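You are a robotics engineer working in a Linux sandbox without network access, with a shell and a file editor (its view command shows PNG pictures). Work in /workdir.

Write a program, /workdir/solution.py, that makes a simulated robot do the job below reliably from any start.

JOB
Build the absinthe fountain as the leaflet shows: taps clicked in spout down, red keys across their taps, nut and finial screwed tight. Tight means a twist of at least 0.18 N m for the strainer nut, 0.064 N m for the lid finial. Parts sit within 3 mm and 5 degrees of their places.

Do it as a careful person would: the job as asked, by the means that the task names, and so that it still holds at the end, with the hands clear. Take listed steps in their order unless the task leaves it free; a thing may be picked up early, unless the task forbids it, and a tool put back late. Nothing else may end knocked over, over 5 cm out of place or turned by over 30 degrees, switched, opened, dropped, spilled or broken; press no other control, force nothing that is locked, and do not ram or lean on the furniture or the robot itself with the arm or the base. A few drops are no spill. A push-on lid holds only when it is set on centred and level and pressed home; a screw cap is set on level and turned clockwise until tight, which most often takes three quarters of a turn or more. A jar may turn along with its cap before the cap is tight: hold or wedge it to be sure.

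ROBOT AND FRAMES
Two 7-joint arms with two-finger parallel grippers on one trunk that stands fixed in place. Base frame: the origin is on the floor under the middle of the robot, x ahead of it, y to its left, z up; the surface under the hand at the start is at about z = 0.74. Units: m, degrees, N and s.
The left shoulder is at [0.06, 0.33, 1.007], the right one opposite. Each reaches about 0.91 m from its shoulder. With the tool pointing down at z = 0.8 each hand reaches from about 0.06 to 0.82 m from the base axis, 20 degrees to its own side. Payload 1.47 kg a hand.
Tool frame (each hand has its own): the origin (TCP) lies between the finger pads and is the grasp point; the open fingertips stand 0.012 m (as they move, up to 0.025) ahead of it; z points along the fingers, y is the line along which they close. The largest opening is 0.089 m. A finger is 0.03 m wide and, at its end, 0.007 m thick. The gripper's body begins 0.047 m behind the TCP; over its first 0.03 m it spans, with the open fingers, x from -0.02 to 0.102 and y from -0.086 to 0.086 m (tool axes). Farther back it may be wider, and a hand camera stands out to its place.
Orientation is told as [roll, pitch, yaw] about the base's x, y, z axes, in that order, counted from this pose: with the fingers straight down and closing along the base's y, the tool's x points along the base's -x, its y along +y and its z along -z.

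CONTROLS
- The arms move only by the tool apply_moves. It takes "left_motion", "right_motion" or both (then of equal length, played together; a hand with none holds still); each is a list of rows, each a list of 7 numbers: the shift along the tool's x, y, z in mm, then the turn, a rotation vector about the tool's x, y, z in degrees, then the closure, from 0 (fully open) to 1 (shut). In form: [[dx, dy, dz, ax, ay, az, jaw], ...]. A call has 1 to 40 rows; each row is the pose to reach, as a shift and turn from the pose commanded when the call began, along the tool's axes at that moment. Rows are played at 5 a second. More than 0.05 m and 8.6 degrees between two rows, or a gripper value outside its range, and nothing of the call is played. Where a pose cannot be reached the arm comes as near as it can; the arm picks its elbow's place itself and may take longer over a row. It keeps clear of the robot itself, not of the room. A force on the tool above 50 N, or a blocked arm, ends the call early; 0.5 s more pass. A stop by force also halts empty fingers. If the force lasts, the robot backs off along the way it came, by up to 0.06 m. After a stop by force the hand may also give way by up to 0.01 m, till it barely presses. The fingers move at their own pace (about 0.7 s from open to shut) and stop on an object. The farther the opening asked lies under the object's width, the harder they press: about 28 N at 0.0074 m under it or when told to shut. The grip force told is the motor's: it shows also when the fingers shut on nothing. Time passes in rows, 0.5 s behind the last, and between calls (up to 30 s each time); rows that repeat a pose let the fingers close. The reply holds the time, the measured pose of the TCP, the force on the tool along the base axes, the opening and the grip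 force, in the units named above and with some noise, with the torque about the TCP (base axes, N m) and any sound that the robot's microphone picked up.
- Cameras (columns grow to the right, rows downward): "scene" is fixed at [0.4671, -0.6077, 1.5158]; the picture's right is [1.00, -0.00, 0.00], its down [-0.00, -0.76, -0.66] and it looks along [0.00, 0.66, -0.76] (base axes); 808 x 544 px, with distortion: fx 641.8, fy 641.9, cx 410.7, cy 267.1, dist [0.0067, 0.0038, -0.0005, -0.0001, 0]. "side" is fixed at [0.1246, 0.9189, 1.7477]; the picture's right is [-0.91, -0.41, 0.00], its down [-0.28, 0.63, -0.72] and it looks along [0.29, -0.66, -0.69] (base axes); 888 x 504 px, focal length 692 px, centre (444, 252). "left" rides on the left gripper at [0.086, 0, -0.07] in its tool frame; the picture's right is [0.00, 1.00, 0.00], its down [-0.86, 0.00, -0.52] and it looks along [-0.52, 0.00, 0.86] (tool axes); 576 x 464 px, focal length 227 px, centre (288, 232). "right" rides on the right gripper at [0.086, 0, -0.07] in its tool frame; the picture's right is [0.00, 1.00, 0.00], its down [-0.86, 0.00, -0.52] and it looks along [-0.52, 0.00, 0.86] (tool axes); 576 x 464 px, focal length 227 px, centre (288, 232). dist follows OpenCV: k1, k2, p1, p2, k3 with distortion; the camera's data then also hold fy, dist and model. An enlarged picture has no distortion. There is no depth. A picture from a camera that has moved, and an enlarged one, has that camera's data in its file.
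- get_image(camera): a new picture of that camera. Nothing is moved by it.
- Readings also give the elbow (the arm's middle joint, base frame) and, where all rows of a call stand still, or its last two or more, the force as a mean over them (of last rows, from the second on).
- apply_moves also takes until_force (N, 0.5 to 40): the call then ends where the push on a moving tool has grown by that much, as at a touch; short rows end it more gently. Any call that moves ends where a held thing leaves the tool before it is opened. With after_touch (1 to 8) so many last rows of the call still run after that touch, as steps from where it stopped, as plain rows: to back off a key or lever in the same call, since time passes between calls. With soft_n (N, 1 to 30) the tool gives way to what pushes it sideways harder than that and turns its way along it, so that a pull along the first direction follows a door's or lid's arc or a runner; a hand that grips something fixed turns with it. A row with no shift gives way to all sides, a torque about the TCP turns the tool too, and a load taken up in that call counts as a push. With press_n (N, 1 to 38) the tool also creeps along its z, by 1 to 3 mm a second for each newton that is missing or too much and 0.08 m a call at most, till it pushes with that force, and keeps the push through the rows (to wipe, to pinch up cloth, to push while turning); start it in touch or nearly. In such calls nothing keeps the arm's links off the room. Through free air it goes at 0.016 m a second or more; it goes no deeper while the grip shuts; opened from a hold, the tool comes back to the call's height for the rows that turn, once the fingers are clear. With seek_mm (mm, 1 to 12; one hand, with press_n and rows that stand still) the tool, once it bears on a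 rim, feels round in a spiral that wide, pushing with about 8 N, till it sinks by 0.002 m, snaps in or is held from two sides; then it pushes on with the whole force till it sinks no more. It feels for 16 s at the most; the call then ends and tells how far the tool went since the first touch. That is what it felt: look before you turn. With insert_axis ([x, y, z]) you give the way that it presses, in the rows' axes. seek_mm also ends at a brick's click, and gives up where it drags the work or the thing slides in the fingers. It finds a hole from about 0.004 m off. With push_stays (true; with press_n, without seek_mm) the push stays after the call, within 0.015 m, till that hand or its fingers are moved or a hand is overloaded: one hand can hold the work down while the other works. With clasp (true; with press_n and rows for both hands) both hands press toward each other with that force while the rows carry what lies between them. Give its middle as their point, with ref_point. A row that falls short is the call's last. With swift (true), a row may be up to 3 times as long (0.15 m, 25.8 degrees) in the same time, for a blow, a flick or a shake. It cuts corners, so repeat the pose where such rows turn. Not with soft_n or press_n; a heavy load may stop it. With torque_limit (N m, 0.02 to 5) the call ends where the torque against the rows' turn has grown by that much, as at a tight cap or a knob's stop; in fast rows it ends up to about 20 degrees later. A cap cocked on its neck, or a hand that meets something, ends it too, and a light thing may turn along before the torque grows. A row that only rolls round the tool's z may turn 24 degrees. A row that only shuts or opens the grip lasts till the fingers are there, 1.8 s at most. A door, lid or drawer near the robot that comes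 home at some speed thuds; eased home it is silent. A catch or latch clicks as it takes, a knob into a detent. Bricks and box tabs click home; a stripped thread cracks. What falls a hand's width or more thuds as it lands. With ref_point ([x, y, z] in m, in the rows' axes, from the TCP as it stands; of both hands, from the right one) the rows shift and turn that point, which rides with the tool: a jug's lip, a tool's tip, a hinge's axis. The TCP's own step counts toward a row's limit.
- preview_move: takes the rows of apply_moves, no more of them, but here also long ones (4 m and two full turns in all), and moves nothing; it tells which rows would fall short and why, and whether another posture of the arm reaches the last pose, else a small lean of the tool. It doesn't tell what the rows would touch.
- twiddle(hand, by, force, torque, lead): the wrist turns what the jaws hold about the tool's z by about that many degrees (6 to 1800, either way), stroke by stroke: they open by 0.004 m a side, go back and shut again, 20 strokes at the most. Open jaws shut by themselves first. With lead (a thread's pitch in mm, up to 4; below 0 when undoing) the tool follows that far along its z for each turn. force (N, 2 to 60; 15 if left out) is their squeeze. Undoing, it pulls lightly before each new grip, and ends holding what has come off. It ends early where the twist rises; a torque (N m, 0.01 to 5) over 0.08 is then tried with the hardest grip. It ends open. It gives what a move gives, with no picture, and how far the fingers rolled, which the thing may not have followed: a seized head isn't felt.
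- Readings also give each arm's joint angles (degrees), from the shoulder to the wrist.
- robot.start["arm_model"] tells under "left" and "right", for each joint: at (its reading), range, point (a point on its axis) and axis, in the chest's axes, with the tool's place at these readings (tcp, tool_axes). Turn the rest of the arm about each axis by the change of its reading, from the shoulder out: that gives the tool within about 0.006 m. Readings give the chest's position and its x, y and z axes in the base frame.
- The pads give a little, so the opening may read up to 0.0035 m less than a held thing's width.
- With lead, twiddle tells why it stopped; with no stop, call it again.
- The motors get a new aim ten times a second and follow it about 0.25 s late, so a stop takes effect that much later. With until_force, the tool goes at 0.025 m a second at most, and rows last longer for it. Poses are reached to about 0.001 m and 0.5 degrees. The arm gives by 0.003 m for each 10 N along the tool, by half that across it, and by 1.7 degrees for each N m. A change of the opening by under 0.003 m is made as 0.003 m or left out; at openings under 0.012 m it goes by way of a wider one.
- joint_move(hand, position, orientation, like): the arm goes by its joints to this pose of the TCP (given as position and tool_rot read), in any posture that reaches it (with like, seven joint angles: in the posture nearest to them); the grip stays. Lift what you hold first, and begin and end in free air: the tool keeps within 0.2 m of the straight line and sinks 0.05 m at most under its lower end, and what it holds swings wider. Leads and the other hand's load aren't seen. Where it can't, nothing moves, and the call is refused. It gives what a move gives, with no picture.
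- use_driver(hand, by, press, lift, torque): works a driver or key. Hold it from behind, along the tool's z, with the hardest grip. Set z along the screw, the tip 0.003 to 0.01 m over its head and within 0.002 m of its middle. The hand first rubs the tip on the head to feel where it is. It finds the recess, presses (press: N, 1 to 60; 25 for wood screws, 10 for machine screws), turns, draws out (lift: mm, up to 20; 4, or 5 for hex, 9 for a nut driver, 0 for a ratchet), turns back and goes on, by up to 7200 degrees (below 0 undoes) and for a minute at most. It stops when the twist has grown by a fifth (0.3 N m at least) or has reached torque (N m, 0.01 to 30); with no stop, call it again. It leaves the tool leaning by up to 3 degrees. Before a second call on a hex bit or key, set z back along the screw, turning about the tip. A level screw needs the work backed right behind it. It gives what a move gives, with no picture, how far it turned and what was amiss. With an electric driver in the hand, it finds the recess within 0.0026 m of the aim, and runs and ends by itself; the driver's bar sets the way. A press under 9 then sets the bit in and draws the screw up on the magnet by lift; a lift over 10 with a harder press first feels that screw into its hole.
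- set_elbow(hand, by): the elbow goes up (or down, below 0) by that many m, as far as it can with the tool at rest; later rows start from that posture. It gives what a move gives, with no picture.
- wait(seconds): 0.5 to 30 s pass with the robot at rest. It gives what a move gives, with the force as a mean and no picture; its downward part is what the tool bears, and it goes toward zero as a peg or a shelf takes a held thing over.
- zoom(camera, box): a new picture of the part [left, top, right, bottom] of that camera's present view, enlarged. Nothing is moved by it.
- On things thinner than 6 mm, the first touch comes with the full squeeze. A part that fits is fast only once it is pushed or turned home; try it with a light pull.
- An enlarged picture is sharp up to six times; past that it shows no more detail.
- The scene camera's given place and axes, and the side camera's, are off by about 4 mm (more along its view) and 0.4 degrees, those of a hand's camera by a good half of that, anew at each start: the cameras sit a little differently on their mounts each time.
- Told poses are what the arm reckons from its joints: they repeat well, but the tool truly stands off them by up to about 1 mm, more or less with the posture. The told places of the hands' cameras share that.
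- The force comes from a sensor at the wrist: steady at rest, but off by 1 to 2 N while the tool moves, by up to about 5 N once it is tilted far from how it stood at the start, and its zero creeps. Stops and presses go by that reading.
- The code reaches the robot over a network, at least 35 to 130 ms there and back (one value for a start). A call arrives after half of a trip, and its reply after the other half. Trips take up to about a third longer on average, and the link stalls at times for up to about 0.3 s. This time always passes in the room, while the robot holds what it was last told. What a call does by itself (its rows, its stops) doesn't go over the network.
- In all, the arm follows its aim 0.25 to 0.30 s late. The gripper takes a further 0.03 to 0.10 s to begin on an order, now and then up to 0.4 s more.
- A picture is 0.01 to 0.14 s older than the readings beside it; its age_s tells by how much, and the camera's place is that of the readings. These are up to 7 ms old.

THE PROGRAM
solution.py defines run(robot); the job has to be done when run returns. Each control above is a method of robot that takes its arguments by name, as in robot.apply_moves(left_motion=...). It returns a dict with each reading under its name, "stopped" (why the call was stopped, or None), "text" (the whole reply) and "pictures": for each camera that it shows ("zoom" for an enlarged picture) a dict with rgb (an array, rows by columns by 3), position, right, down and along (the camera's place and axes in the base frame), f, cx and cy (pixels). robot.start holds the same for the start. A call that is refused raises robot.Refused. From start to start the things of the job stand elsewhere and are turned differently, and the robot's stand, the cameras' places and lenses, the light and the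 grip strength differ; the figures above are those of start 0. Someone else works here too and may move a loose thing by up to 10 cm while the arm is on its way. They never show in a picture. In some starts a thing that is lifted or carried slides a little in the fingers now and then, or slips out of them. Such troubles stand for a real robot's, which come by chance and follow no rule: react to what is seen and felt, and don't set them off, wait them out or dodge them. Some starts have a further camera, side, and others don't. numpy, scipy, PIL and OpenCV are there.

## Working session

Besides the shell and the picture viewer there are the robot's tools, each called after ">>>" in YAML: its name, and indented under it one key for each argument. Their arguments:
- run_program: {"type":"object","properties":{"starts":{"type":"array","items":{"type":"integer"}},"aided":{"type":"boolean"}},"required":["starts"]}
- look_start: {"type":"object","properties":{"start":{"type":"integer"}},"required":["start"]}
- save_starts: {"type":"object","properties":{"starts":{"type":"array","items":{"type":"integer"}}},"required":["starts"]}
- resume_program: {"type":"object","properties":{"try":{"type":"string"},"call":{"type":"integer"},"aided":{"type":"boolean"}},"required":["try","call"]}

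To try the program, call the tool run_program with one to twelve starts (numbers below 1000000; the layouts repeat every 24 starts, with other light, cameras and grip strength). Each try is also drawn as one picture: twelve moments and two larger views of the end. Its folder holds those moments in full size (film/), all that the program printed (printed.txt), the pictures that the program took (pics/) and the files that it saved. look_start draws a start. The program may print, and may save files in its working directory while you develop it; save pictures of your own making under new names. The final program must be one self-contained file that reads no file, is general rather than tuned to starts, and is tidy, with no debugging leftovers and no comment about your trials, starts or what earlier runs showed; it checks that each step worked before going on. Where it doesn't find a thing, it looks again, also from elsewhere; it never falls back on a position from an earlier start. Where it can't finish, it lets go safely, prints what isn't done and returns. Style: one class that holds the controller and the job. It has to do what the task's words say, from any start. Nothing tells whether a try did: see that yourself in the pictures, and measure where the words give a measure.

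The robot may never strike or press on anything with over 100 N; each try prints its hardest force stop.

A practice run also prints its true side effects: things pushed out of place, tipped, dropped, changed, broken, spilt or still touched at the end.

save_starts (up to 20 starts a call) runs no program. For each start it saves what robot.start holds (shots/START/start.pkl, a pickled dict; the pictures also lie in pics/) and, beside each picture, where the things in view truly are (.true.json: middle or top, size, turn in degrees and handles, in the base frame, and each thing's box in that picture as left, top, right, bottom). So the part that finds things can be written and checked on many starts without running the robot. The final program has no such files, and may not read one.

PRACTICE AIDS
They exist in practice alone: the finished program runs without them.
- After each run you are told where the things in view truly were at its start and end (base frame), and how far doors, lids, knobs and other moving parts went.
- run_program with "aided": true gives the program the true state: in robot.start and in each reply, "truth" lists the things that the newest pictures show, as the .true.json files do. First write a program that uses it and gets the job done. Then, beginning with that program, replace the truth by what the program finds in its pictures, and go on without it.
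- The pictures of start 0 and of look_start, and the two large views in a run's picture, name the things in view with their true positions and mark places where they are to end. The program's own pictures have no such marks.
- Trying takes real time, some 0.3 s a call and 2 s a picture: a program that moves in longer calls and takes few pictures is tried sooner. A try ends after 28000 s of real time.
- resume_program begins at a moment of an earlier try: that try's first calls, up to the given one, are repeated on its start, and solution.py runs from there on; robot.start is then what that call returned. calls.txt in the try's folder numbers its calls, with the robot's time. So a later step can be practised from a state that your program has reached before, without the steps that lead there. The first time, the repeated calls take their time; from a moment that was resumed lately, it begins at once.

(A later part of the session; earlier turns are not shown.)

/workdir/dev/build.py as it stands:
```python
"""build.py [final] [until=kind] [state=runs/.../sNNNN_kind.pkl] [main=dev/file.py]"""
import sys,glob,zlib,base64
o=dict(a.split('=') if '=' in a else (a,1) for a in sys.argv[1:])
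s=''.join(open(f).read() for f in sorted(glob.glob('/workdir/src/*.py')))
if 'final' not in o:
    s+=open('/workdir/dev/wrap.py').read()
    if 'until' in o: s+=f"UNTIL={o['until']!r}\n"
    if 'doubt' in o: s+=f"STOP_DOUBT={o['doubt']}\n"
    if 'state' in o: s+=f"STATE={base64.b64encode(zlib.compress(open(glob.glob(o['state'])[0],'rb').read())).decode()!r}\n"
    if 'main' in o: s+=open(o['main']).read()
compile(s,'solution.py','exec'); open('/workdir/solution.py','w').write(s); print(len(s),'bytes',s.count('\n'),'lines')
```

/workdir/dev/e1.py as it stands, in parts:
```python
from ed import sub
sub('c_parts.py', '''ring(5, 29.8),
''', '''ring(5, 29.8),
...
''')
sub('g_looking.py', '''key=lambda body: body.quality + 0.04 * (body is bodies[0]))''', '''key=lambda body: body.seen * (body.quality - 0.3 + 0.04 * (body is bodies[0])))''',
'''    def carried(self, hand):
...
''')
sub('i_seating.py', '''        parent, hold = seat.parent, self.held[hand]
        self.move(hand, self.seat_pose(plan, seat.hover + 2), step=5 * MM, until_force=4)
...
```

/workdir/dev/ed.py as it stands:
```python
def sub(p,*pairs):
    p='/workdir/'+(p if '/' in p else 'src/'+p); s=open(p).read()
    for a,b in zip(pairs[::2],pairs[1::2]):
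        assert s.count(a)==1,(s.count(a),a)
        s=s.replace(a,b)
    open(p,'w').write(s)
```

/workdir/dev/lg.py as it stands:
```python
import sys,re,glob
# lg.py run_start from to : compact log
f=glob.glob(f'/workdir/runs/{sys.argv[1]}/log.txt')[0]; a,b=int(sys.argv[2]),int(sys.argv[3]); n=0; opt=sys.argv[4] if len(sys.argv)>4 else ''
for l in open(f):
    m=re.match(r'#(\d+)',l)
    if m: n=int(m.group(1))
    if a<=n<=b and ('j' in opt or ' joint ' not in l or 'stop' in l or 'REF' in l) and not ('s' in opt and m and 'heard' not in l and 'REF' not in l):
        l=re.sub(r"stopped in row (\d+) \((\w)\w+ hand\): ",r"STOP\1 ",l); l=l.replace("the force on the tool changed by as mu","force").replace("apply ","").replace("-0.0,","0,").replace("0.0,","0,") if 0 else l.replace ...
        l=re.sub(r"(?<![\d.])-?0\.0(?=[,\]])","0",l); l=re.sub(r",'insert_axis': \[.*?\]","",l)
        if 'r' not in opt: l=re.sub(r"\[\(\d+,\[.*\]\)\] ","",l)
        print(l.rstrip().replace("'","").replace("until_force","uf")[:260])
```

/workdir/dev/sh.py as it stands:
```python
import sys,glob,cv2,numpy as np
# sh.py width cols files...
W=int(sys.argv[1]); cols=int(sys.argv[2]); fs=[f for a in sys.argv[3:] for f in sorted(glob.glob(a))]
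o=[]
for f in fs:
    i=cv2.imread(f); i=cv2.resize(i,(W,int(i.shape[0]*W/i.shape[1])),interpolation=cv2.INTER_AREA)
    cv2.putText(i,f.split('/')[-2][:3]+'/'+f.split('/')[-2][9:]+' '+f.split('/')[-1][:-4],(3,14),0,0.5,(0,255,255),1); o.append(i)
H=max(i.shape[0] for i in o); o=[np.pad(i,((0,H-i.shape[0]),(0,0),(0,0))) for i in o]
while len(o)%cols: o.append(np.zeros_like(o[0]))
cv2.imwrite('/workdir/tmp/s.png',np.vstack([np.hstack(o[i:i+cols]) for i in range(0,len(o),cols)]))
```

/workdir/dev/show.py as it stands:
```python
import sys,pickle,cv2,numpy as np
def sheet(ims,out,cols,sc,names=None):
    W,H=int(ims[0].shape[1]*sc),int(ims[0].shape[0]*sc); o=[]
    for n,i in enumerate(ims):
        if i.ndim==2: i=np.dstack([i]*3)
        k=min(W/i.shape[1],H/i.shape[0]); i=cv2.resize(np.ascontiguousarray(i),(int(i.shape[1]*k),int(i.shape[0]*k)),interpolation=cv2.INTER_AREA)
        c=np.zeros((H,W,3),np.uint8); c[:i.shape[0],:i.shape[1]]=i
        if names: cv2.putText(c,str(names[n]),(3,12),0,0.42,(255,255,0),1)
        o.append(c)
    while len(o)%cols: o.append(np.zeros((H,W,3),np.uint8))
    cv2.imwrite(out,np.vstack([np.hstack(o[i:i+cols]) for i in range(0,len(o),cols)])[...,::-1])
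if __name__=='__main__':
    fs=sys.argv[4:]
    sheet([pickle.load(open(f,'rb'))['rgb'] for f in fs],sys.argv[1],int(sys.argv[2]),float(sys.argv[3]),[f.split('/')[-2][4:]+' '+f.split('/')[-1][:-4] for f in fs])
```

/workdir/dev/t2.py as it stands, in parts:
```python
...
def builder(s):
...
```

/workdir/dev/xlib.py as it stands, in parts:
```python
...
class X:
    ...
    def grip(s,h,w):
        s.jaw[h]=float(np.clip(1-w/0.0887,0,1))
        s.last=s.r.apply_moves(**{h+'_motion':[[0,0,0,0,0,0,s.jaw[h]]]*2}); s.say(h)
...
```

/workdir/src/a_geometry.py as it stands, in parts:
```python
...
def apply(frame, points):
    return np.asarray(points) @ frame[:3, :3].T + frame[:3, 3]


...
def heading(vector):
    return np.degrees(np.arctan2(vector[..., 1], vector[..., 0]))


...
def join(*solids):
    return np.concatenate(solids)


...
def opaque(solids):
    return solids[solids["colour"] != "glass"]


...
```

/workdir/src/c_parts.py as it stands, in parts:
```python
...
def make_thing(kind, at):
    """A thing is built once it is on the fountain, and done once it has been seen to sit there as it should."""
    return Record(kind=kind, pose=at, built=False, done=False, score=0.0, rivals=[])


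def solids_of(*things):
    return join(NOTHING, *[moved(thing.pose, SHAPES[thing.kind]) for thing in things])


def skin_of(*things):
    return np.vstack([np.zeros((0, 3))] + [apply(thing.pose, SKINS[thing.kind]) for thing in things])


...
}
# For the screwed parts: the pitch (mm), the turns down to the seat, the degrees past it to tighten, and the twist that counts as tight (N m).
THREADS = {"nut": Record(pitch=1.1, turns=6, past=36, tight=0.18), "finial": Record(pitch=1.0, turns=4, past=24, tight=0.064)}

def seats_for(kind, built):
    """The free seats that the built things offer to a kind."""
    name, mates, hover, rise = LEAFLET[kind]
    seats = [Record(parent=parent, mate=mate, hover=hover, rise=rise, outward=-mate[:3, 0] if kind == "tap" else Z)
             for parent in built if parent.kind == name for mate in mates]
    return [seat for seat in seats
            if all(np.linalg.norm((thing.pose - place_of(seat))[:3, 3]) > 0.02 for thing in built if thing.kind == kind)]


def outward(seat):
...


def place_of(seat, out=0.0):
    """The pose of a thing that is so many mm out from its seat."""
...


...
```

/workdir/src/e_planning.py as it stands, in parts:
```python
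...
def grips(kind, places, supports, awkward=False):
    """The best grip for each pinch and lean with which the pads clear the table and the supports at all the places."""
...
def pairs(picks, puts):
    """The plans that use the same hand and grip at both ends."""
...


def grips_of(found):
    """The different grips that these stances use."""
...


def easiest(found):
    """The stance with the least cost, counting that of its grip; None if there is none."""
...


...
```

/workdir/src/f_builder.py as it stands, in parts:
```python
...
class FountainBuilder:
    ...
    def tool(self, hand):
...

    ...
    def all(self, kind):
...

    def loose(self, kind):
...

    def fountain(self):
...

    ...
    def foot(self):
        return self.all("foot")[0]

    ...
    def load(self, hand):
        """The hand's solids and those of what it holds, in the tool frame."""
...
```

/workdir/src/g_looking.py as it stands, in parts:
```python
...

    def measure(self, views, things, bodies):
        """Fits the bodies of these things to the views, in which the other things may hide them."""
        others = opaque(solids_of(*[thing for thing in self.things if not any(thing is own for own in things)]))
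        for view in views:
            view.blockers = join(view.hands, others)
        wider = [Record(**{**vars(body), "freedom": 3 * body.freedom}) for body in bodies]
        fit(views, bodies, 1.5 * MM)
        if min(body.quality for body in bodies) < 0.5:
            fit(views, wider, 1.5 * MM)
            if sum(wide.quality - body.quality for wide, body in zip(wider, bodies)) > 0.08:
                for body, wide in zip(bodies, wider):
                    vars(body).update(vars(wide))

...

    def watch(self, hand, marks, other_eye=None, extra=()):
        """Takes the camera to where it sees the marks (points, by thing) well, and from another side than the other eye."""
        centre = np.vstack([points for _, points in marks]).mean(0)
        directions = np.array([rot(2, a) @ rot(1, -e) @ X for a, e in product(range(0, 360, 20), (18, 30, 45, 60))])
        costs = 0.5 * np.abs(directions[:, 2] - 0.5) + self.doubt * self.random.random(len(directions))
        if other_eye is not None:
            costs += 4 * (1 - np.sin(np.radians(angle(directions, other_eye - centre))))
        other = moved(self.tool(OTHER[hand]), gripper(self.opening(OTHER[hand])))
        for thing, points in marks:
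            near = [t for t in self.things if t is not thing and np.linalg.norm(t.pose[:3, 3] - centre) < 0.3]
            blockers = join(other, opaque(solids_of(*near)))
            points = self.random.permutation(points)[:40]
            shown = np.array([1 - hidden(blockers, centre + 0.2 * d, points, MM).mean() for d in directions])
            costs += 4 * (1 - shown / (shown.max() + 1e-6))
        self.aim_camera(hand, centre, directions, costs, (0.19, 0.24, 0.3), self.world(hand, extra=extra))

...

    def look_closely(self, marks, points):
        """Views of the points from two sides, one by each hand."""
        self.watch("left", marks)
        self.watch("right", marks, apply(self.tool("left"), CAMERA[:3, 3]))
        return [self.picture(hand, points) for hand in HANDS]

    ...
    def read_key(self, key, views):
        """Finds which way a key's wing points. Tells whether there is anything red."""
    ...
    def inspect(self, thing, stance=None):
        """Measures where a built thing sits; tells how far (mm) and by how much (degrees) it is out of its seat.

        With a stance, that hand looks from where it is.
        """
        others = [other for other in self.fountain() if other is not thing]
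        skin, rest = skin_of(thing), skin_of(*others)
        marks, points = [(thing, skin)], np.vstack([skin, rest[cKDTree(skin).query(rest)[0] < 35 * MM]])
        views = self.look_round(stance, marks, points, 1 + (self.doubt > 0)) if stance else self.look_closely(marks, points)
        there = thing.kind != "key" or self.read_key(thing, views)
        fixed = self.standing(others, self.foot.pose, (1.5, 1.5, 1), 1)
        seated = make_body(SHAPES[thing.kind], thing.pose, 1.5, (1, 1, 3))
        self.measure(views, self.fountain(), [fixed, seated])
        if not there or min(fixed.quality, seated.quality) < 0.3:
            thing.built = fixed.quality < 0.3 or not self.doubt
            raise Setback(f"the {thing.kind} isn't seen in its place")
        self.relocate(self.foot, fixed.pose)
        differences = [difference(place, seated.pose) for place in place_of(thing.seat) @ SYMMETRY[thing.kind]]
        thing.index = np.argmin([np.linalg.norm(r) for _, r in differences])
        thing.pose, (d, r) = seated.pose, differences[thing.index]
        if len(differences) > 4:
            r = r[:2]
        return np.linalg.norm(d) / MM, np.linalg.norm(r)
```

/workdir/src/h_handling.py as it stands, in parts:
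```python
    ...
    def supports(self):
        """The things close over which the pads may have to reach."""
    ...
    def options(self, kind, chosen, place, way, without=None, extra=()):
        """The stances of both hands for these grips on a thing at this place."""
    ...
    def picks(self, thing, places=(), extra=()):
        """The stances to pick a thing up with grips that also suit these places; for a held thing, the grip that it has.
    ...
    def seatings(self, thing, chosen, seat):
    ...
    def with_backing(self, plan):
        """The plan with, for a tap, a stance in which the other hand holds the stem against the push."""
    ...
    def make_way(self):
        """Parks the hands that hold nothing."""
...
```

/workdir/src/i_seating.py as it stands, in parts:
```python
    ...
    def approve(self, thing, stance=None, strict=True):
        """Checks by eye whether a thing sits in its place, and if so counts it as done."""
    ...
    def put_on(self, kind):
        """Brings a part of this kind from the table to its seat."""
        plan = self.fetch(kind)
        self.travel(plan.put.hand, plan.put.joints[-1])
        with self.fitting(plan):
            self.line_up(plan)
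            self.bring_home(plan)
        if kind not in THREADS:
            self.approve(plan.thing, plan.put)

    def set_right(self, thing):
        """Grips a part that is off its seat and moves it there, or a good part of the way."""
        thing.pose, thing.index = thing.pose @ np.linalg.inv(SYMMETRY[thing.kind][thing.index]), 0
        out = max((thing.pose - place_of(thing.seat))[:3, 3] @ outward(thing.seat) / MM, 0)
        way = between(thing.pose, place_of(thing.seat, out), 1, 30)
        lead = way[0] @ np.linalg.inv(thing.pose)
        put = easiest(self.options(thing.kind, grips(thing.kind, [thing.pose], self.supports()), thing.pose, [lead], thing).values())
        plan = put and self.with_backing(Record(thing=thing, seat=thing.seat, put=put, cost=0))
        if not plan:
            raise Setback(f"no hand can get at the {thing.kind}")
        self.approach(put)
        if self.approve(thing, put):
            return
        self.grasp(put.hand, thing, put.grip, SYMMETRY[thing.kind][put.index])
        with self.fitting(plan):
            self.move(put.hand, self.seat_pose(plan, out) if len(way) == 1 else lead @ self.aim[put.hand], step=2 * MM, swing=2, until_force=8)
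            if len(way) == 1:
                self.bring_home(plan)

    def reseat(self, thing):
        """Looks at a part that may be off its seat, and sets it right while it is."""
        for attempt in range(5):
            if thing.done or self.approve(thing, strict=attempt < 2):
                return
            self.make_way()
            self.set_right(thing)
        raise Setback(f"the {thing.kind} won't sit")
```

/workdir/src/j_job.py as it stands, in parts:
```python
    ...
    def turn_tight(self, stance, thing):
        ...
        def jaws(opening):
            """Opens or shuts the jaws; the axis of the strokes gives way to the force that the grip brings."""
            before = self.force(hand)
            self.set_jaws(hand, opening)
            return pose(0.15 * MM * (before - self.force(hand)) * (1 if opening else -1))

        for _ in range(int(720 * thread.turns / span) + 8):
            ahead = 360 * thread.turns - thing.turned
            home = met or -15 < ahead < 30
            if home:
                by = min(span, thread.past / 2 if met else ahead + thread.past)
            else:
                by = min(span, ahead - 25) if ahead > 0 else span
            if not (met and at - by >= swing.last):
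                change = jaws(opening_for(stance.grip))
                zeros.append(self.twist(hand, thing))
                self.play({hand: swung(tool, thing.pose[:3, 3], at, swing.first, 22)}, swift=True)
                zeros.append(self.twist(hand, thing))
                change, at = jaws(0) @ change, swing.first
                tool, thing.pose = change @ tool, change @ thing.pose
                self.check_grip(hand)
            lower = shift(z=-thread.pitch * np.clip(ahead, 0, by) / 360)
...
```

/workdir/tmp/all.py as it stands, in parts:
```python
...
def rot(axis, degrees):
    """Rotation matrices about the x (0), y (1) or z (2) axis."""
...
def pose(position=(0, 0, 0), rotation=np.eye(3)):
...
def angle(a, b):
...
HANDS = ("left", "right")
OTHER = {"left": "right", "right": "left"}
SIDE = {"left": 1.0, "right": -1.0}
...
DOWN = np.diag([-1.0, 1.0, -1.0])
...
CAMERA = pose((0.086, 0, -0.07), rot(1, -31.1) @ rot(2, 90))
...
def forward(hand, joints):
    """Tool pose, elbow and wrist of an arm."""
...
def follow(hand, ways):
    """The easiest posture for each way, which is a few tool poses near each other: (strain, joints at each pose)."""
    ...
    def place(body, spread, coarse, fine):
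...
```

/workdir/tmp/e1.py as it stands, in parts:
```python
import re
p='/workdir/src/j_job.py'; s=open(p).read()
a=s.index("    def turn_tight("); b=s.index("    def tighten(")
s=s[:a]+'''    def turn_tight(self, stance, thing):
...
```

```bash
cd /workdir && python3 dev/lg.py 051_start8 1541 1830 | grep -v "joint\|^#.* l p=\[36\|^#.* r p=\[36" | grep -v "m1[0-9]*_[0-9]*_key q=[0-9.]*/[0-9]* d=[^q]*$" | cut -c1-190 | head -70
```

```text
   m1555_33_foot q=0.46/2020 d=[-0.2,0.5,0.1] r=[0,0,-0.6] q=0.58/172 d=[-0.5,-0.1,-0.1] r=[0.1,0,-0.4]
   inspect key [-0.   0.2 -0.7] [-0.4 -0.5  5.2]
== #1555 3187s the key is off its seat: 0.8 mm, 5.2 degrees
#1561 3212.0  r p=[359.8,-480.4,1120.4] r=[0,10.1,160.0] F=[0.1,-0.2,0.6] M=[0.02,0.06,-0.04] w=49.9
   m1569_43_foot q=0.48/1798 d=[0.2,1.0,0.6] r=[0,0,0.2] q=0.67/163 d=[-0.2,0.7,-0.5] r=[-0.5,-0.1,-0.2]
   inspect key [0.1 0.4 0.2] [ 0.6 -0.4  1.4]
== #1569 3225s the key sits: 0.5 mm, 1.5 degrees
== step key at call 1569 clock 3225.0 real 1382 cpu 223
#1579 3261.9  r p=[608.2,-3.7,928.5] r=[61.3,31.6,-75.5] F=[0.5,-0.4,1.0] M=[-0.06,0.18,0.04] w=88.8
   m1583_53_foot q=0.45/1546 d=[1.0,-0.7,-0.7] r=[0,0,0.3] q=0.59/190 d=[-0.1,0.5,0.1] r=[-0.2,0.2,0]
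   inspect key [2.3 0.6 1.8] [ 3.7 -0.2 -0.2]
== #1583 3264s the key is off its seat: 3.0 mm, 3.7 degrees
== #1588 3287s SETBACK no hand can get at the key
== step key at call 1588 clock 3287.0 real 1437 cpu 242
   survey foot(623,91,0;0.60) tap holder(419,244,0;0.72) key holder(421,-45,0;0.72)
   m1624_54_foot q=0.28/2624 d=[-0.5,-0.8,-0.5] r=[0,0,11.4]
   m1624_55_foot q=0.44/2496 d=[-2.6,-0.8,0.6] r=[0,0,15.0]
   m1624_56_foot q=0.44/2494 d=[-2.3,-0.8,0.4] r=[0,0,0]
   m1624_57_foot q=0.44/2495 d=[-2.2,-0.8,0.3] r=[0,0,-14.9]
   m1624_58_foot q=0.30/2542 d=[1.4,-0.8,-1.8] r=[0,0,-8.5]
   m1624_59_foot q=0.31/2484 d=[1.1,-0.7,-1.7] r=[0,0,-14.1]
== step key at call 1624 clock 3354.1 real 1527 cpu 292
   m1640_69_foot q=0.38/1538 d=[2.0,0.3,-0.2] r=[0,0,0] q=0.45/201 d=[0.2,0.3,0.3] r=[-0.2,0,-1.0]
   inspect key [-0.8 -1.   1.7] [-4.9 -1.5 -4.8]
== #1640 3410s the key is off its seat: 2.1 mm, 7.0 degrees
== #1646 3430s SETBACK no hand can get at the key
== step key at call 1646 clock 3430.5 real 1589 cpu 307
   survey foot(620,89,0;0.60) tap holder(419,245,0;0.69) key holder(420,-45,0;0.72)
   m1680_70_foot q=0.36/4063 d=[1.0,0.4,0.1] r=[0,0,13.0]
   m1680_71_foot q=0.47/3876 d=[0.7,0.5,0.1] r=[0,0,15.1]
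   m1680_72_foot q=0.47/3874 d=[0.8,0.5,0.1] r=[0,0,0.2]
   m1680_73_foot q=0.44/3930 d=[0.7,0.5,0.1] r=[0,0,-14.8]
   m1680_74_foot q=0.39/3516 d=[0.8,-0.1,-0.4] r=[0,0,-16.4]
   m1680_75_foot q=0.37/3690 d=[0.9,0.4,0.2] r=[0,0,-15.6]
== step key at call 1680 clock 3498.3 real 1698 cpu 375
   m1692_85_foot q=0.51/1336 d=[1.2,0.3,0] r=[0,0,0] q=0.73/180 d=[0.1,0,0] r=[-0.1,-0.4,-0.1]
   inspect key [ 0.2  0.8 -0.2] [ 1.3 -1.3  0.4]
== #1692 3548s the key sits: 0.8 mm, 1.9 degrees
== step key at call 1692 clock 3548.3 real 1738 cpu 390
   m1705_95_foot q=0.43/1750 d=[-2.3,-0.4,-0.1] r=[0,0,-0.2] q=0.27/264 d=[-2.1,-0.2,0.1] r=[-0.1,0.1,-1.7]
== #1705 3580s SETBACK the key isnt seen in its place
== step key at call 1705 clock 3579.8 real 1771 cpu 405
   survey foot(620,89,0;0.60) tap holder(419,244,0;0.71) key holder(420,-46,0;0.71)
   m1742_96_foot q=0.36/5942 d=[0.5,2.4,0] r=[0,0,7.0]
   m1742_97_foot q=0.47/5971 d=[0.4,2.1,-0.5] r=[0,0,14.7]
   m1742_98_foot q=0.46/5989 d=[0.1,1.8,-0.2] r=[0,0,-0.3]
   m1742_99_foot q=0.46/5981 d=[0.4,2.0,-0.6] r=[0,0,-15.1]
   m1742_00_foot q=0.37/5627 d=[1.3,3.0,-0.7] r=[0,0,-14.2]
   m1742_01_foot q=0.38/5392 d=[0.4,2.2,-0.1] r=[0,0,-2.2]
== step key at call 1742 clock 3658.3 real 1895 cpu 488
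   m1755_11_foot q=0.42/1493 d=[-0.2,-1.2,0.5] r=[0,0,0.5] q=0.25/276 d=[0.2,0.1,-0.1] r=[-0.1,0.1,-0.2]
== #1755 3708s SETBACK the key isnt seen in its place
== step key at call 1755 clock 3708.1 real 1939 cpu 506
   survey foot(621,91,0;0.60) key(393,76,104;0.39) tap holder(421,243,0;0.69) key holder(421,-45,0;0.68)
   m1788_12_foot q=0.36/5847 d=[-0.8,-4.2,-2.8] r=[0,0,5.5]
   m1788_13_foot q=0.43/5912 d=[-0.7,-0.8,-0.4] r=[0,0,15.1]
   m1788_14_foot q=0.43/5902 d=[-0.8,-1.7,-1.3] r=[0,0,0.2]
   m1788_15_foot q=0.45/5873 d=[-0.8,-1.2,-1.0] r=[0,0,-14.9]
   m1788_16_foot q=0.35/5735 d=[-1.0,-3.5,-0.5] r=[0,0,-16.1]
   m1788_17_foot q=0.33/6079 d=[-0.9,-3.2,-2.6] r=[0,0,-4.2]
== step key at call 1788 clock 3798.5 real 2102 cpu 620
   m1802_27_foot q=0.46/1668 d=[1.2,1.0,1.4] r=[0,0,0.3] q=0.60/169 d=[0,-0.4,-0.7] r=[0.3,0.4,0.2]
   inspect key [-0.3 -0.6 -0.3] [-0.6 -1.   6.9]
== #1802 3853s the key is off its seat: 0.7 mm, 7.0 degrees
   m1822_37_foot q=0.44/2046 d=[-0.6,-0.1,-0.1] r=[0,0,0] q=0.47/307 d=[-0.2,-0.3,-0.2] r=[-0.3,0,-0.9]
   inspect key [-0.3  0.1  0.5] [-1.8  0.5  1.5]
== #1822 3897s the key sits: 0.6 mm, 2.4 degrees
== step key at call 1822 clock 3896.7 real 2195 cpu 656
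== #1828 3927s SETBACK no hand can get the key to its seat
== step key at call 1828 clock 3927.4 real 2215 cpu 659
```

```bash
cd /workdir && R=runs/051_start8; python3 dev/sh.py 900 2 $R/m1555_33_foot.jpg $R/m1569_43_foot.jpg $R/m1583_53_foot.jpg $R/m1640_69_foot.jpg $R/m1802_27_foot.jpg $R/m1822_37_foot.jpg; python3 dev/lg.py 051_start8 1803 1822 | cut -c1-150 | grep -v "^   m" | tail -14
```

```text
#1809 3877.1  l p=[360.1,479.7,1119.8] r=[-0.1,10.1,-160.1] F=[0.2,0.1,-0.5] M=[0,0.07,0] w=50.4
   inspect key [-0.3  0.1  0.5] [-1.8  0.5  1.5]
== #1822 3897s the key sits: 0.6 mm, 2.4 degrees
== step key at call 1822 clock 3896.7 real 2195 cpu 656
```

View /workdir/tmp/s.png

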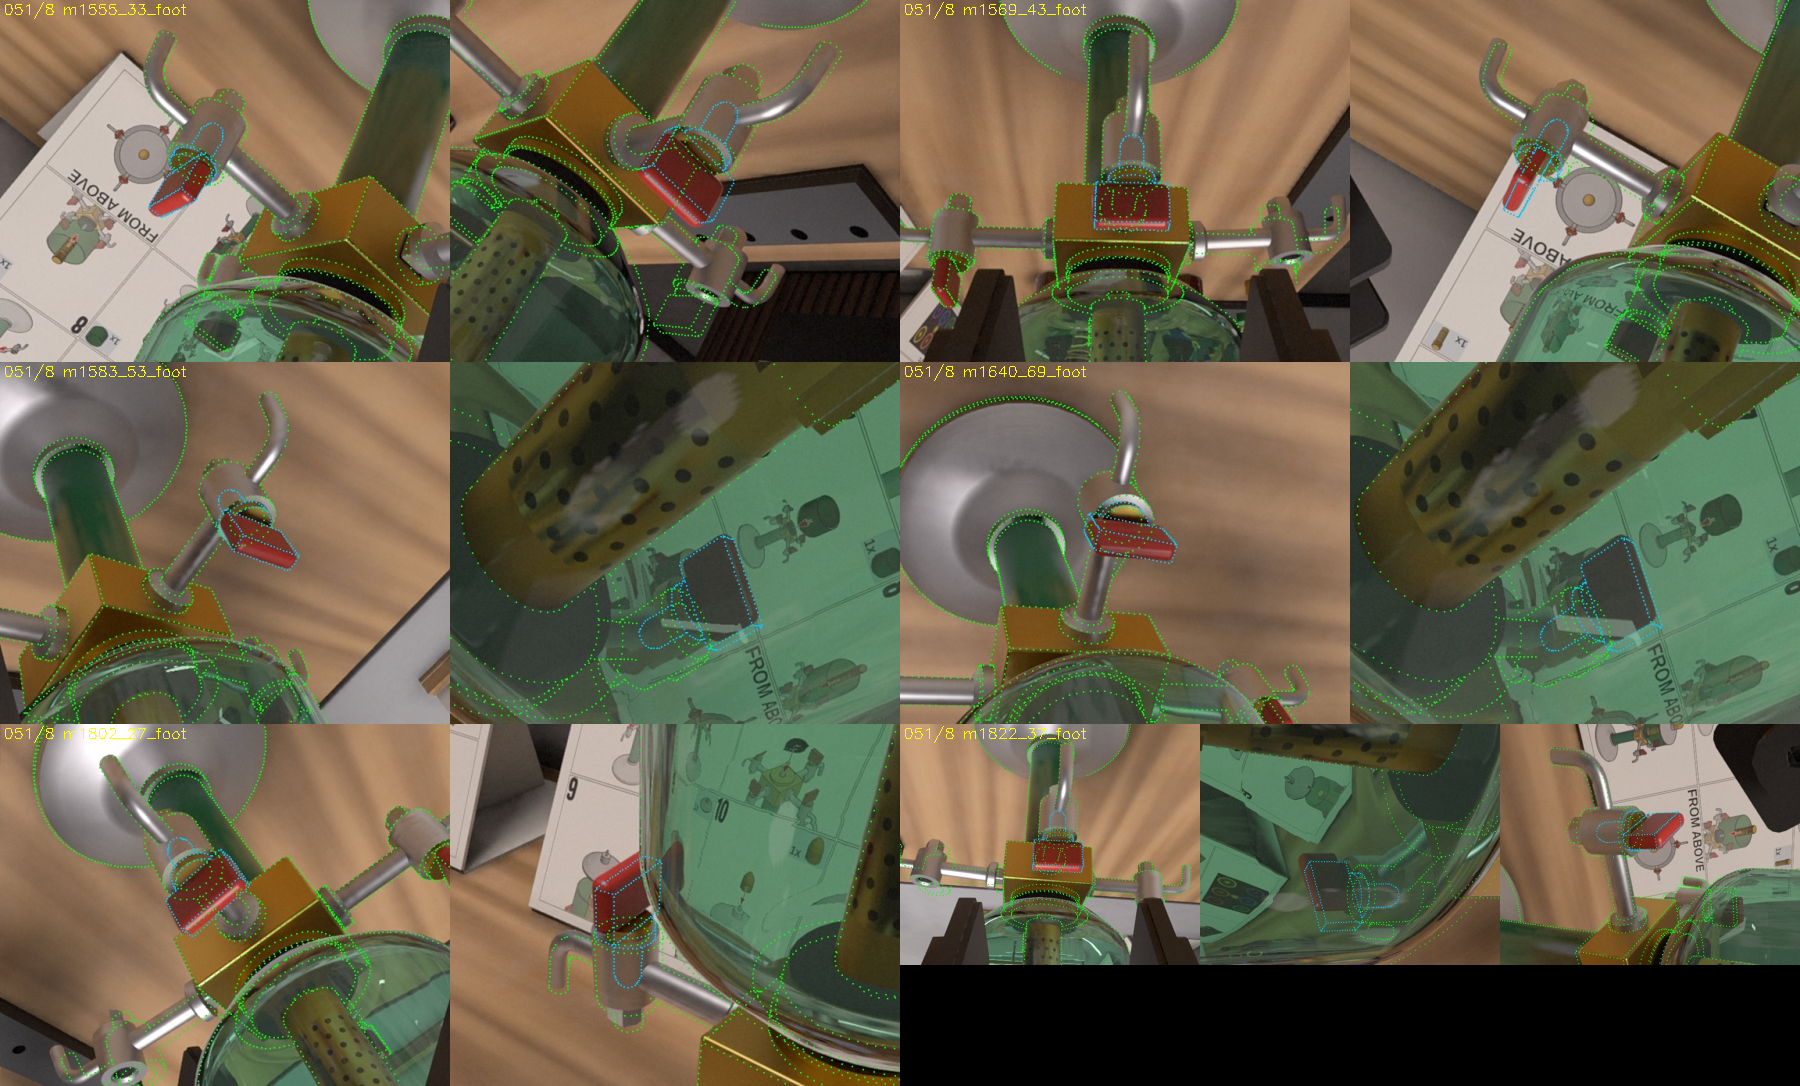

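```bash
cd /workdir && cat dev/lib.py; cat > tmp/k1.py <<'EOF'
exec(open('/workdir/dev/lib.py').read())
import pickle,time
n,state=pickle.load(open('/workdir/runs/051_start8/s1822_key.pkl','rb'))
b=FountainBuilder.__new__(FountainBuilder); b.__dict__.update(state)
b.reading={'clock':0}
for h in HANDS:
    t=pose((0.36, 0.48 * SIDE[h], 1.12), rot(2, 180 + 20 * SIDE[h]) @ rot(1, 10) @ DOWN)
    b.reading[h+'_joint angles']=follow(h,t[None,None])[1][0,0]; b.reading[h+'_grip_width']=0.05
key=b.loose('key')[0]; print(key.pose[:3,3])
p=b.picks(key); print('picks',[(s.hand,s.grip.width,round(angle(s.tool[:3,2],-Z)),round(s.cost,1)) for s in p.values()])
for k in b.all('key'):
    seat=k.seat; place=place_of(seat)
    for awk in (False,True):
        ch=grips('key',[place],b.supports(),awk)
        o=b.options('key',ch,place,[],k); o2=b.seatings(k,ch,seat)
        f=lambda o:[(s.hand[0],s.grip.width,round(angle(s.tool[:3,2],-Z)),round(s.cost,1)) for s in sorted(o.values(),key=lambda s:s.cost)[:5]]
        print(np.round(place[:2,3],3),awk,len(o),f(o),'| put',len(o2),f(o2)[:3])
EOF
python3 tmp/k1.py
```

```text
import glob,pickle,json,sys
sys.path.insert(0,'/workdir/dev')
from show import sheet
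open('/workdir/tmp/all.py','w').write(''.join(open(f).read() for f in sorted(glob.glob('/workdir/src/*.py')))); exec(compile(open('/workdir/tmp/all.py').read(),'/workdir/tmp/all.py','exec'))
def loadp(f): return pickle.load(open(f,'rb'))
def toolof(P,h):
    L=P['read']; return pose(L[h+'_position'],Rotation.from_euler('xyz',L[h+'_tool_rot'],degrees=True).as_matrix()@DOWN)
def camof(P): return pose(P['position'],np.stack([P['right'],P['down'],P['along']],1))
def proj(P,pts,C=None):
    C=camof(P) if C is None else C
    p=(pts-C[:3,3])@C[:3,:3]; return p[...,:2]/p[...,2:]*P['f']+[P['cx'],P['cy']]
def draw(P,solids,C=None,sc=1,gain=1,col=(0,255,0),im=None,sp=1*MM):
    C=camof(P) if C is None else C
    if im is None: im=cv2.resize((255*(P['rgb']/255.)**(1/gain)).astype(np.uint8),None,fx=sc,fy=sc,interpolation=cv2.INTER_CUBIC)
    p,t=edges(solids,C[:3,3],sp); p=p[(p-C[:3,3])@C[:3,2]>0.01]
    for u,v in proj(P,p,C)*sc:
        if 0<=u<im.shape[1] and 0<=v<im.shape[0]: im[int(v),int(u)]=col
    return im
NONE=np.zeros(0,SOLID)
def drawv(v,P,solids,sc=1,gain=1.3,col=(0,255,0),im=None,sp=1*MM,block=None):
    if im is None: im=cv2.resize((255*(P['rgb']/255.)**(1/gain)).astype(np.uint8),None,fx=sc,fy=sc,interpolation=cv2.INTER_CUBIC)
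    p,t=edges(solids,v.eye,sp); p=p[(p-v.eye)@v.camera[:3,2]>0.01]
    p=p[~hidden(v.blockers if block is None else block,v.eye,p,0.3*MM)]
    for u,w in (project(v,p)+0.5)*sc:
        if 0<=u<im.shape[1] and 0<=w<im.shape[0]: im[int(w),int(u)]=col
    return im
CAL0={'left':np.array([-0.61,-1.97,-2.69]),'right':np.array([3.69,-0.21,-4.07])}
def oldview(P,h,w=None,cal=CAL0):
    C=camof(P); T=C@np.linalg.inv(CAMERA); C=T@shift(*-cal[h])@CAMERA
    return make_view(P,C,NONE if w is None else moved(T,gripper(w)[:12]))
def rect(v,P,T,u,w,ppm,grid=5,gain=1.5,solids=None):
    """picture resampled on the plane x-z of frame T; u,w limits in mm"""
    U,W=np.meshgrid(np.arange(u[0],u[1],1/ppm),np.arange(w[1],w[0],-1/ppm))
    px=project(v,apply(T,np.stack([U,0*U,W],-1)*MM))
    src=(255*(P['rgb']/255.)**(1/gain)).astype(np.uint8)
    im=cv2.remap(src,px[...,0],px[...,1],cv2.INTER_CUBIC)
    if solids is not None:
        p,t=edges(solids,v.eye,0.4*MM); p=p[~hidden(v.blockers,v.eye,p,0.3*MM)]; Ti=np.linalg.inv(T); e=apply(Ti,v.eye); q=apply(Ti,p); q=e+(q-e)*(e[1]/(e[1]-q[:,1]))[:,None]
        for a,b in zip((q[:,0]/MM-u[0])*ppm,(w[1]-q[:,2]/MM)*ppm):
            if 0<=a<im.shape[1]-1 and 0<=b<im.shape[0]-1: im[int(b+.5),int(a+.5)]=(0,255,0)
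    for a in range(-200,400,grid):
        for b in range(-200,400,grid):
            x,y=int((a-u[0])*ppm),int((w[1]-b)*ppm)
            if 0<x<im.shape[1]-1 and 0<y<im.shape[0]-1: im[y-1:y+1,x-1:x+1]=(0,255,255) if a%10==0 and b%10==0 else (0,100,255)
        if a%10==0:
            cv2.putText(im,str(a),(int((a-u[0])*ppm)-6,10),0,0.35,(255,255,0),1); cv2.putText(im,str(a),(0,int((w[1]-a)*ppm)+3),0,0.35,(255,255,0),1)
    return im
def facing(v,T): return pose(T[:3,3],rot(2,heading(T[:3,3]-v.eye)-90))
NAMES={'stem sleeve':'sleeve','tap hub':'hub','tap key':'key','bowl seal':'seal','fountain bowl':'bowl','fountain lid':'lid','drip tap':'tap','strainer nut':'nut','lid finial':'finial','tap holder':'tap holder','key holder':'key holder'}
def truth(s): return [t for t in json.load(open(f'/workdir/shots/{s}/pics/000_scene.true.json'))['things'] if t['name'] in NAMES]
def survey(s,run=37):
    out=[]
    for h in HANDS:
        Ps=[loadp(f'/workdir/runs/{run:03d}_start{s}/x_f{h[0]}{i}.pkl') for i in (0,1)]
        b=make_body(pads(88.7),np.eye(4),2.5,0); fit([make_view(P,CAMERA,NONE) for P in Ps],[b],0)
        for i in range(3):
            P=loadp(f'/workdir/runs/{run:03d}_start{s}/x_s{h[0]}{i}.pkl'); T=toolof(P,h)
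            out.append((make_view(P,T@np.linalg.inv(b.pose)@CAMERA,moved(T,gripper(88.7)[:12])),P))
    return out
def meas(pat,refit=True,solids=None):
    """a saved measurement: views, bodies, pictures"""
    import copy
    V,B=loadp(sorted(glob.glob('/workdir/runs/'+pat+'*.pkl'))[0]); views=[]; Ps=[]
    for v in V:
        P=dict(v['lens'],rgb=cv2.imdecode(v['rgb'],1)); w=make_view(P,v['camera'],v['blockers']); w.hands=v['hands']; views.append(w); Ps.append(P)
    for i,sl in (solids or {}).items(): B[i].solids=sl
    if refit:
        dr=fit(views,B,1.5*MM)
        for w,d in zip(views,dr):
            w.camera=pose(-d)@w.camera; w.eye=w.camera[:3,3]
    return views,B,Ps
[0.39306956 0.07592545 0.75312113]
picks []
[0.621 0.02 ] False 13 [('r', 22.6, 30, np.float64(1.3)), ('r', 22.6, 20, np.float64(1.3)), ('r', 22.6, 30, np.float64(1.4)), ('r', 22.6, 40, np.float64(1.4)), ('r', 22.6, 40, np.float64(1.4))] | put 13 [('r', 22.6, 30, np.float64(1.5)), ('r', 22.6, 20, np.float64(1.6)), ('r', 22.6, 30, np.float64(1.6))]
[0.621 0.02 ] True 31 [('r', 22.4, 30, np.float64(1.3)), ('r', 22.4, 30, np.float64(1.3)), ('r', 22.4, 40, np.float64(1.3)), ('r', 22.4, 40, np.float64(1.3)), ('r', 22.4, 50, np.float64(1.5))] | put 0 []
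[0.692 0.091] False 0 [] | put 0 []
[0.692 0.091] True 0 [] | put 0 []
[0.621 0.161] False 11 [('l', 22.6, 30, np.float64(1.2)), ('l', 22.6, 20, np.float64(1.2)), ('l', 22.6, 30, np.float64(1.3)), ('l', 22.6, 40, np.float64(1.4)), ('l', 22.6, 40, np.float64(1.4))] | put 11 [('l', 22.6, 30, np.float64(1.5)), ('l', 22.6, 20, np.float64(1.5)), ('l', 22.6, 30, np.float64(1.6))]
[0.621 0.161] True 20 [('l', 22.4, 30, np.float64(1.3)), ('l', 22.4, 30, np.float64(1.4)), ('l', 22.4, 40, np.float64(1.4)), ('l', 22.4, 40, np.float64(1.4)), ('l', 22.4, 30, np.float64(1.4))] | put 0 []Traceback (most recent call last):
  File "/workdir/tmp/k1.py", line 12, in <module>
    seat=k.seat; place=place_of(seat)
         ^^^^^^
AttributeError: 'types.SimpleNamespace' object has no attribute 'seat'
```

```bash
cd /workdir/dev && grep -n "def opaque" -A3 ../src/a_geometry.py; cat >> ed.py <<'EOF'
def span(f,a,b,new):
    p='/workdir/src/'+f; s=open(p).read(); assert s.count(a)==1,(a,s.count(a)); i=s.index(a); j=s.index(b,i) if b else len(s); open(p,'w').write(s[:i]+new+s[j:])
EOF
python3 - <<'EOF'
from ed import sub, span
span('c_parts.py','# For the screwed parts:','\n\ndef seats_for','''# For the screwed parts: the pitch (mm), the turns down to the seat, the twist that counts as tight (N m), how far past
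# the seat the stroke that gets there may go on unchecked, and how far each further pull goes (degrees).
THREADS = {"nut": Record(pitch=1.1, turns=6, tight=0.18, rush=36, pull=18),
           "finial": Record(pitch=1.0, turns=3, tight=0.064, rush=0, pull=11)}
''')
sub('c_parts.py','score=0.0, rivals=[])','score=0.0, rivals=[], turned=0.0)')
span('j_job.py','            home = met or -15','            if not (met and','''            home = met or (thread.rush and -15 < ahead < 30)
            if home:
                by = min(span, thread.pull if met else ahead + thread.rush)
            else:
                by = min(span, ahead - 25) if thread.rush and ahead > 0 else span
''')
sub('g_looking.py','''    def measure(self, views, things, bodies):''','''    def screens(self, others, seen):
        """The solids of the other things that may hide those to be seen. Only what lies in the bowl is looked at through it."""
        solids = solids_of(*others)
        return opaque(solids) if any(thing and thing.kind in ("bowl", "nut") for thing in seen) else solids

    def measure(self, views, things, bodies):''',
'others = opaque(solids_of(*[thing for thing in self.things if not any(thing is own for own in things)]))',
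'others = self.screens([thing for thing in self.things if not any(thing is own for own in things)], things)',
'def watch(self, hand, marks, other_eye=None, extra=()):','def watch(self, hand, marks, other_eye=None, extra=(), steep=False):',
'(18, 30, 45, 60))])','(18, 30, 45, 60, 75))])',
'''costs = 0.5 * np.abs(directions[:, 2] - 0.5) + self.doubt''','''costs = (8 * (1 - directions[:, 2]) if steep else 0.5 * np.abs(directions[:, 2] - 0.5)) + self.doubt''',
'blockers = join(other, opaque(solids_of(*near)))','blockers = join(other, self.screens(near, [seen for seen, _ in marks]))',
'''    def look_closely(self, marks, points):
        """Views of the points from two sides, one by each hand."""
        self.watch("left", marks)
        self.watch("right", marks, apply(self.tool("left"), CAMERA[:3, 3]))
''','''    def look_closely(self, marks, points, steep=False):
        """Views of the points from two sides, one by each hand; the first may have to be from above."""
        first = HANDS[int(points[:, 1].mean() > self.foot.pose[1, 3] + 0.04) if steep else 0]
        self.watch(first, marks, steep=steep)
        self.watch(OTHER[first], marks, apply(self.tool(first), CAMERA[:3, 3]))
''',
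'''        others = [other for other in self.fountain() if other is not thing]
        skin, rest''','''        key = thing.kind == "key"
        others = [other for other in self.fountain() if other is not thing and (not key or other.kind in ("sleeve", "hub", "tap"))]
        skin, rest''',
'''else self.look_closely(marks, points)
        there = thing.kind != "key" or self.read_key(thing, views)''','''else self.look_closely(marks, points, key)
        there = not key or self.read_key(thing, views)''',
'self.measure(views, self.fountain(), [fixed, seated])','self.measure(views, others + [thing], [fixed, seated])')
sub('i_seating.py','''        if kind not in THREADS:
            self.approve(plan.thing, plan.put)''','''        if kind not in THREADS:
            self.approve(plan.thing, None if kind == "key" else plan.put)''',
'''        put = easiest(self.options(thing.kind, grips(thing.kind, [thing.pose], self.supports()), thing.pose, [lead], thing).values())
''','''        for awkward in (False, True):
            put = easiest(self.options(thing.kind, grips(thing.kind, [thing.pose], self.supports(), awkward), thing.pose, [lead], thing).values())
            if put:
                break
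''','''        if self.approve(thing, put):
            return
''','','''if thing.done or self.approve(thing, strict=attempt < 2):''','''if self.approve(thing, strict=attempt < 2):''')
EOF
cd ..; cat > tmp/k2.py <<'EOF'
exec(open('/workdir/dev/lib.py').read())
import pickle,time
n,state=pickle.load(open('/workdir/runs/051_start8/s1541_key.pkl','rb'))
class B(FountainBuilder):
    def travel(s,h,q): s.put(h,q)
    def put(s,h,q):
        t=forward(h,q)[0]; s.reading[h+'_joint angles']=q; s.reading[h+'_position']=t[:3,3]; s.reading[h+'_tool_rot']=Rotation.from_matrix(t[:3,:3]@DOWN).as_euler('xyz',degrees=True); s.reading[h+'_grip_width']=0.0887
    def set_jaws(s,*a): pass
    def picture(s,h,p):
        d=apply(s.tool(h),CAMERA[:3,3])-p.mean(0); return f"{h} az {heading(d):.0f} el {90-angle(d,Z):.0f} d {np.linalg.norm(d):.2f}"
b=B.__new__(B); b.__dict__.update(state); b.reading={'clock':0}
for k in b.all('key'):
    b.make_way(); t=time.time()
    print(np.round(k.pose[:2,3],3), b.look_closely([(k,skin_of(k))],skin_of(k),True), round(time.time()-t))
EOF
python3 tmp/k2.py
```

```text
141:def opaque(solids):
142-    return solids[solids["colour"] != "glass"]
143-
144-
[0.621 0.019] ['left az -80 el 75 d 0.24', 'right az -180 el 18 d 0.19'] 1
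[0.691 0.089] ['left az 60 el 75 d 0.24', 'right az -120 el 18 d 0.24'] 1
[0.55  0.089] ['left az 60 el 75 d 0.19', 'right az -120 el 18 d 0.24'] 1
[0.621 0.16 ] ['left az 60 el 18 d 0.19', 'right az 140 el 75 d 0.24'] 1
```

```bash
cd /workdir && timeout 500 python3 dev/t2.py 3 2>&1 | tail -8; python3 dev/build.py doubt=2
```

```text
3 [ 0.62 -0.01] sleeve: l32/50/50=2.9 hub: r54/0/0=2.9 tap: l6/15/15=6.0(b0) r6/15/15=5.5(b0) r6/35/35=5.7(b0) [tap l6/0/0=6.9 up1 [0.49 0.31]] [tap l6/0/0=6.3 up1 [0.49 0.33]] [tap l6/0/0=6.4 up1 [0.48 0.33]] [tap l6/0/0=6.5 up1 [0.49 0.33]] [tap l6/0/0=6.3 up1 [0.49 0.33]] [tap l6/0/0=6.5 up1 [0.49 0.33]] NONE key: r23/20/20=2.9 r23/10/10=2.7 r23/10/10=2.5 seal: r42/10/10=4.3 bowl: l6/20/20=2.2 nut: [nut l26/38/50=6.7 up1 [ 0.59 -0.22]] r26/10/10=2.3 turn r10 60..-60 lid: l22/10/10=3.3 finial: r23/20/80=4.6 turn r10 60..-60 press60 149s
114396 bytes 2251 lines
```

```bash
cd /workdir && cat dev/t2.py
```

```text
from lib import *
import time
class Fake: pass
def builder(s):
    r=Fake(); r.start={'pictures':{h:None for h in HANDS}}
    for h in HANDS:
        T=pose((0.36, 0.48 * SIDE[h], 1.12), rot(2, 180 + 20 * SIDE[h]) @ rot(1, 10) @ DOWN); q=follow(h,T[None,None])[1][0,0]
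        r.start.update({h+'_joint angles':q,h+'_grip_width':0.0887,h+'_position':T[:3,3],h+'_tool_rot':[0,0,0]})
    b=Dry(r)
    b.things,b.area,b.clutter=pickle.load(open(f'/workdir/tmp/world{s}.pkl','rb'))
    for t in b.things: t.done=False
    h=b.all('hub')[0]
    if h.pose[2,2]<0: h.pose=h.rivals[0]
    return b
def lean(T): return round(angle(T[:3,2],-Z))
d=lambda p:f"{p.pick.hand[0]}{p.pick.grip.width:.0f}/{lean(p.pick.tool)}/{lean(p.put.tool)}={p.cost:.1f}"
class Dry(FountainBuilder):
    out=[]
    def make_way(self): pass
    def take(self,p): return True
    def put_down(self,p): self.out.append(f'[{p.thing.kind} {d(p)} up{p.place[2,2]:.0f} {np.round(p.place[:2,3],2)}]'); p.thing.pose=p.place
    def approach(self,s): self.out.append(f'DRAG {s.hand} {lean(s.tool)}'); self.foot.pose=pose(-X*0.036)@self.foot.pose; raise Setback()
    def hand_over(self,t,seats):
        p=self.relay(t,seats); self.out.append(f'RELAY {d(p)}' if p else 'norelay'); raise Setback()
if __name__=='__main__':
  for s in map(int,sys.argv[1:]):
    b=builder(s); b.foot.pose=pose(b.foot.pose[:3,3]); b.foot.built=True; out=b.out=[]; t0=time.time(); x0=np.round(b.foot.pose[:2,3],2)
    try: b.make_room()
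    except Setback: pass
    for k in LEAFLET:
        out.append(k+':')
        while b.loose(k):
            try: p=b.fetch(k); out.append(d(p)+(f'(b{lean(p.backing.tool)})' if k=='tap' else '')); t,seat=p.thing,p.seat
            except Setback as e: out.append('NONE'); t,seat=b.loose(k)[0],seats_for(k,b.fountain())[0]
            t.pose=place_of(seat); t.built=True; t.seat=seat
            if k in THREADS:
                try: q=b.plan_turning(t); out.append(f'turn {q.hand[0]}{lean(q.tool)} {q.arc.first}..{q.arc.last}'+(f' press{lean(q.steady.tool)}' if q.steady else ''))
                except Setback as e: out.append('NOTURN')
    print(s,x0,' '.join(out),f'{time.time()-t0:.0f}s',flush=True)
```

```bash
cd /workdir/dev && cat > ../tmp/k3.py <<'EOF'
import sys; sys.path.insert(0,'/workdir/dev')
from t2 import *
b=builder(3); b.foot.pose=pose(b.foot.pose[:3,3]); b.foot.built=True
for k in ('sleeve','hub'):
    t=b.loose(k)[0]; seat=seats_for(k,b.fountain())[0]; t.pose=place_of(seat); t.built=True; t.seat=seat
print([(t.kind,np.round(t.pose[:2,3],2)) for t in b.things])
seats=seats_for('tap',b.fountain()); taps=b.loose('tap')
picks=[b.picks(t) for t in taps]; chosen=grips_of(s for f in picks for s in f.values())
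for seat in seats:
    puts=b.seatings(taps[0],chosen,seat); pl=pairs(picks[0],puts); pl.sort(key=lambda p:p.cost)
    for p in pl: p.thing,p.seat=taps[0],seat
    print(round(heading(outward(seat))),len(puts),[(d(p),bool(b.with_backing(p))) for p in pl[:8]])
EOF
python3 ../tmp/k3.py; git -C /workdir log 2>/dev/null | head -3; ls -la /workdir/bak | tail -5
```

```text
[('foot', array([ 0.62, -0.01])), ('bowl', array([0.71, 0.19])), ('lid', array([0.57, 0.19])), ('sleeve', array([ 0.62, -0.01])), ('hub', array([ 0.62, -0.01])), ('nut', array([ 0.6 , -0.26])), ('key', array([ 0.5 , -0.06])), ('key', array([ 0.47, -0.33])), ('key', array([ 0.47, -0.2 ])), ('finial', array([ 0.51, -0.16])), ('tap holder', array([0.42, 0.12])), ('tap', array([0.41, 0.04])), ('tap', array([0.41, 0.09])), ('tap', array([0.4 , 0.14])), ('tap', array([0.4 , 0.19])), ('key holder', array([ 0.42, -0.15])), ('seal', array([ 0.77, -0.28]))]
0 12 [('r6/20/20=3.4', False), ('r6/25/25=3.6', False), ('l6/25/25=3.6', False), ('l6/20/20=3.6', False), ('l6/30/30=3.8', False), ('r6/30/30=3.9', False), ('r6/15/15=4.1', False), ('r6/15/15=4.3', False)]
90 48 [('l6/5/5=3.1', False), ('l6/5/5=3.1', False), ('l6/0/0=3.1', False), ('l6/0/0=3.1', False), ('l6/5/5=3.2', False), ('l6/5/5=3.2', False), ('l6/10/10=3.3', False), ('l6/10/10=3.3', False)]
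180 73 [('l6/5/5=3.0', False), ('l6/5/5=3.1', False), ('l6/0/0=3.1', False), ('l6/5/5=3.1', False), ('r6/5/5=3.1', False), ('l6/5/5=3.1', False), ('l6/0/0=3.1', False), ('r6/5/5=3.1', False)]
-90 46 [('r6/5/5=3.1', False), ('r6/5/5=3.1', False), ('r6/0/0=3.2', False), ('r6/0/0=3.2', False), ('r6/5/5=3.2', False), ('r6/5/5=3.2', False), ('r6/10/10=3.3', False), ('r6/10/10=3.3', True)]
total 12
drwxr-xr-x  3 agent agent 4096 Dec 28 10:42 .
drwxr-xr-x 11 agent agent 4096 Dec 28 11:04 ..
drwxr-xr-x  2 agent agent 4096 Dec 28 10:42 src_ctx3
```

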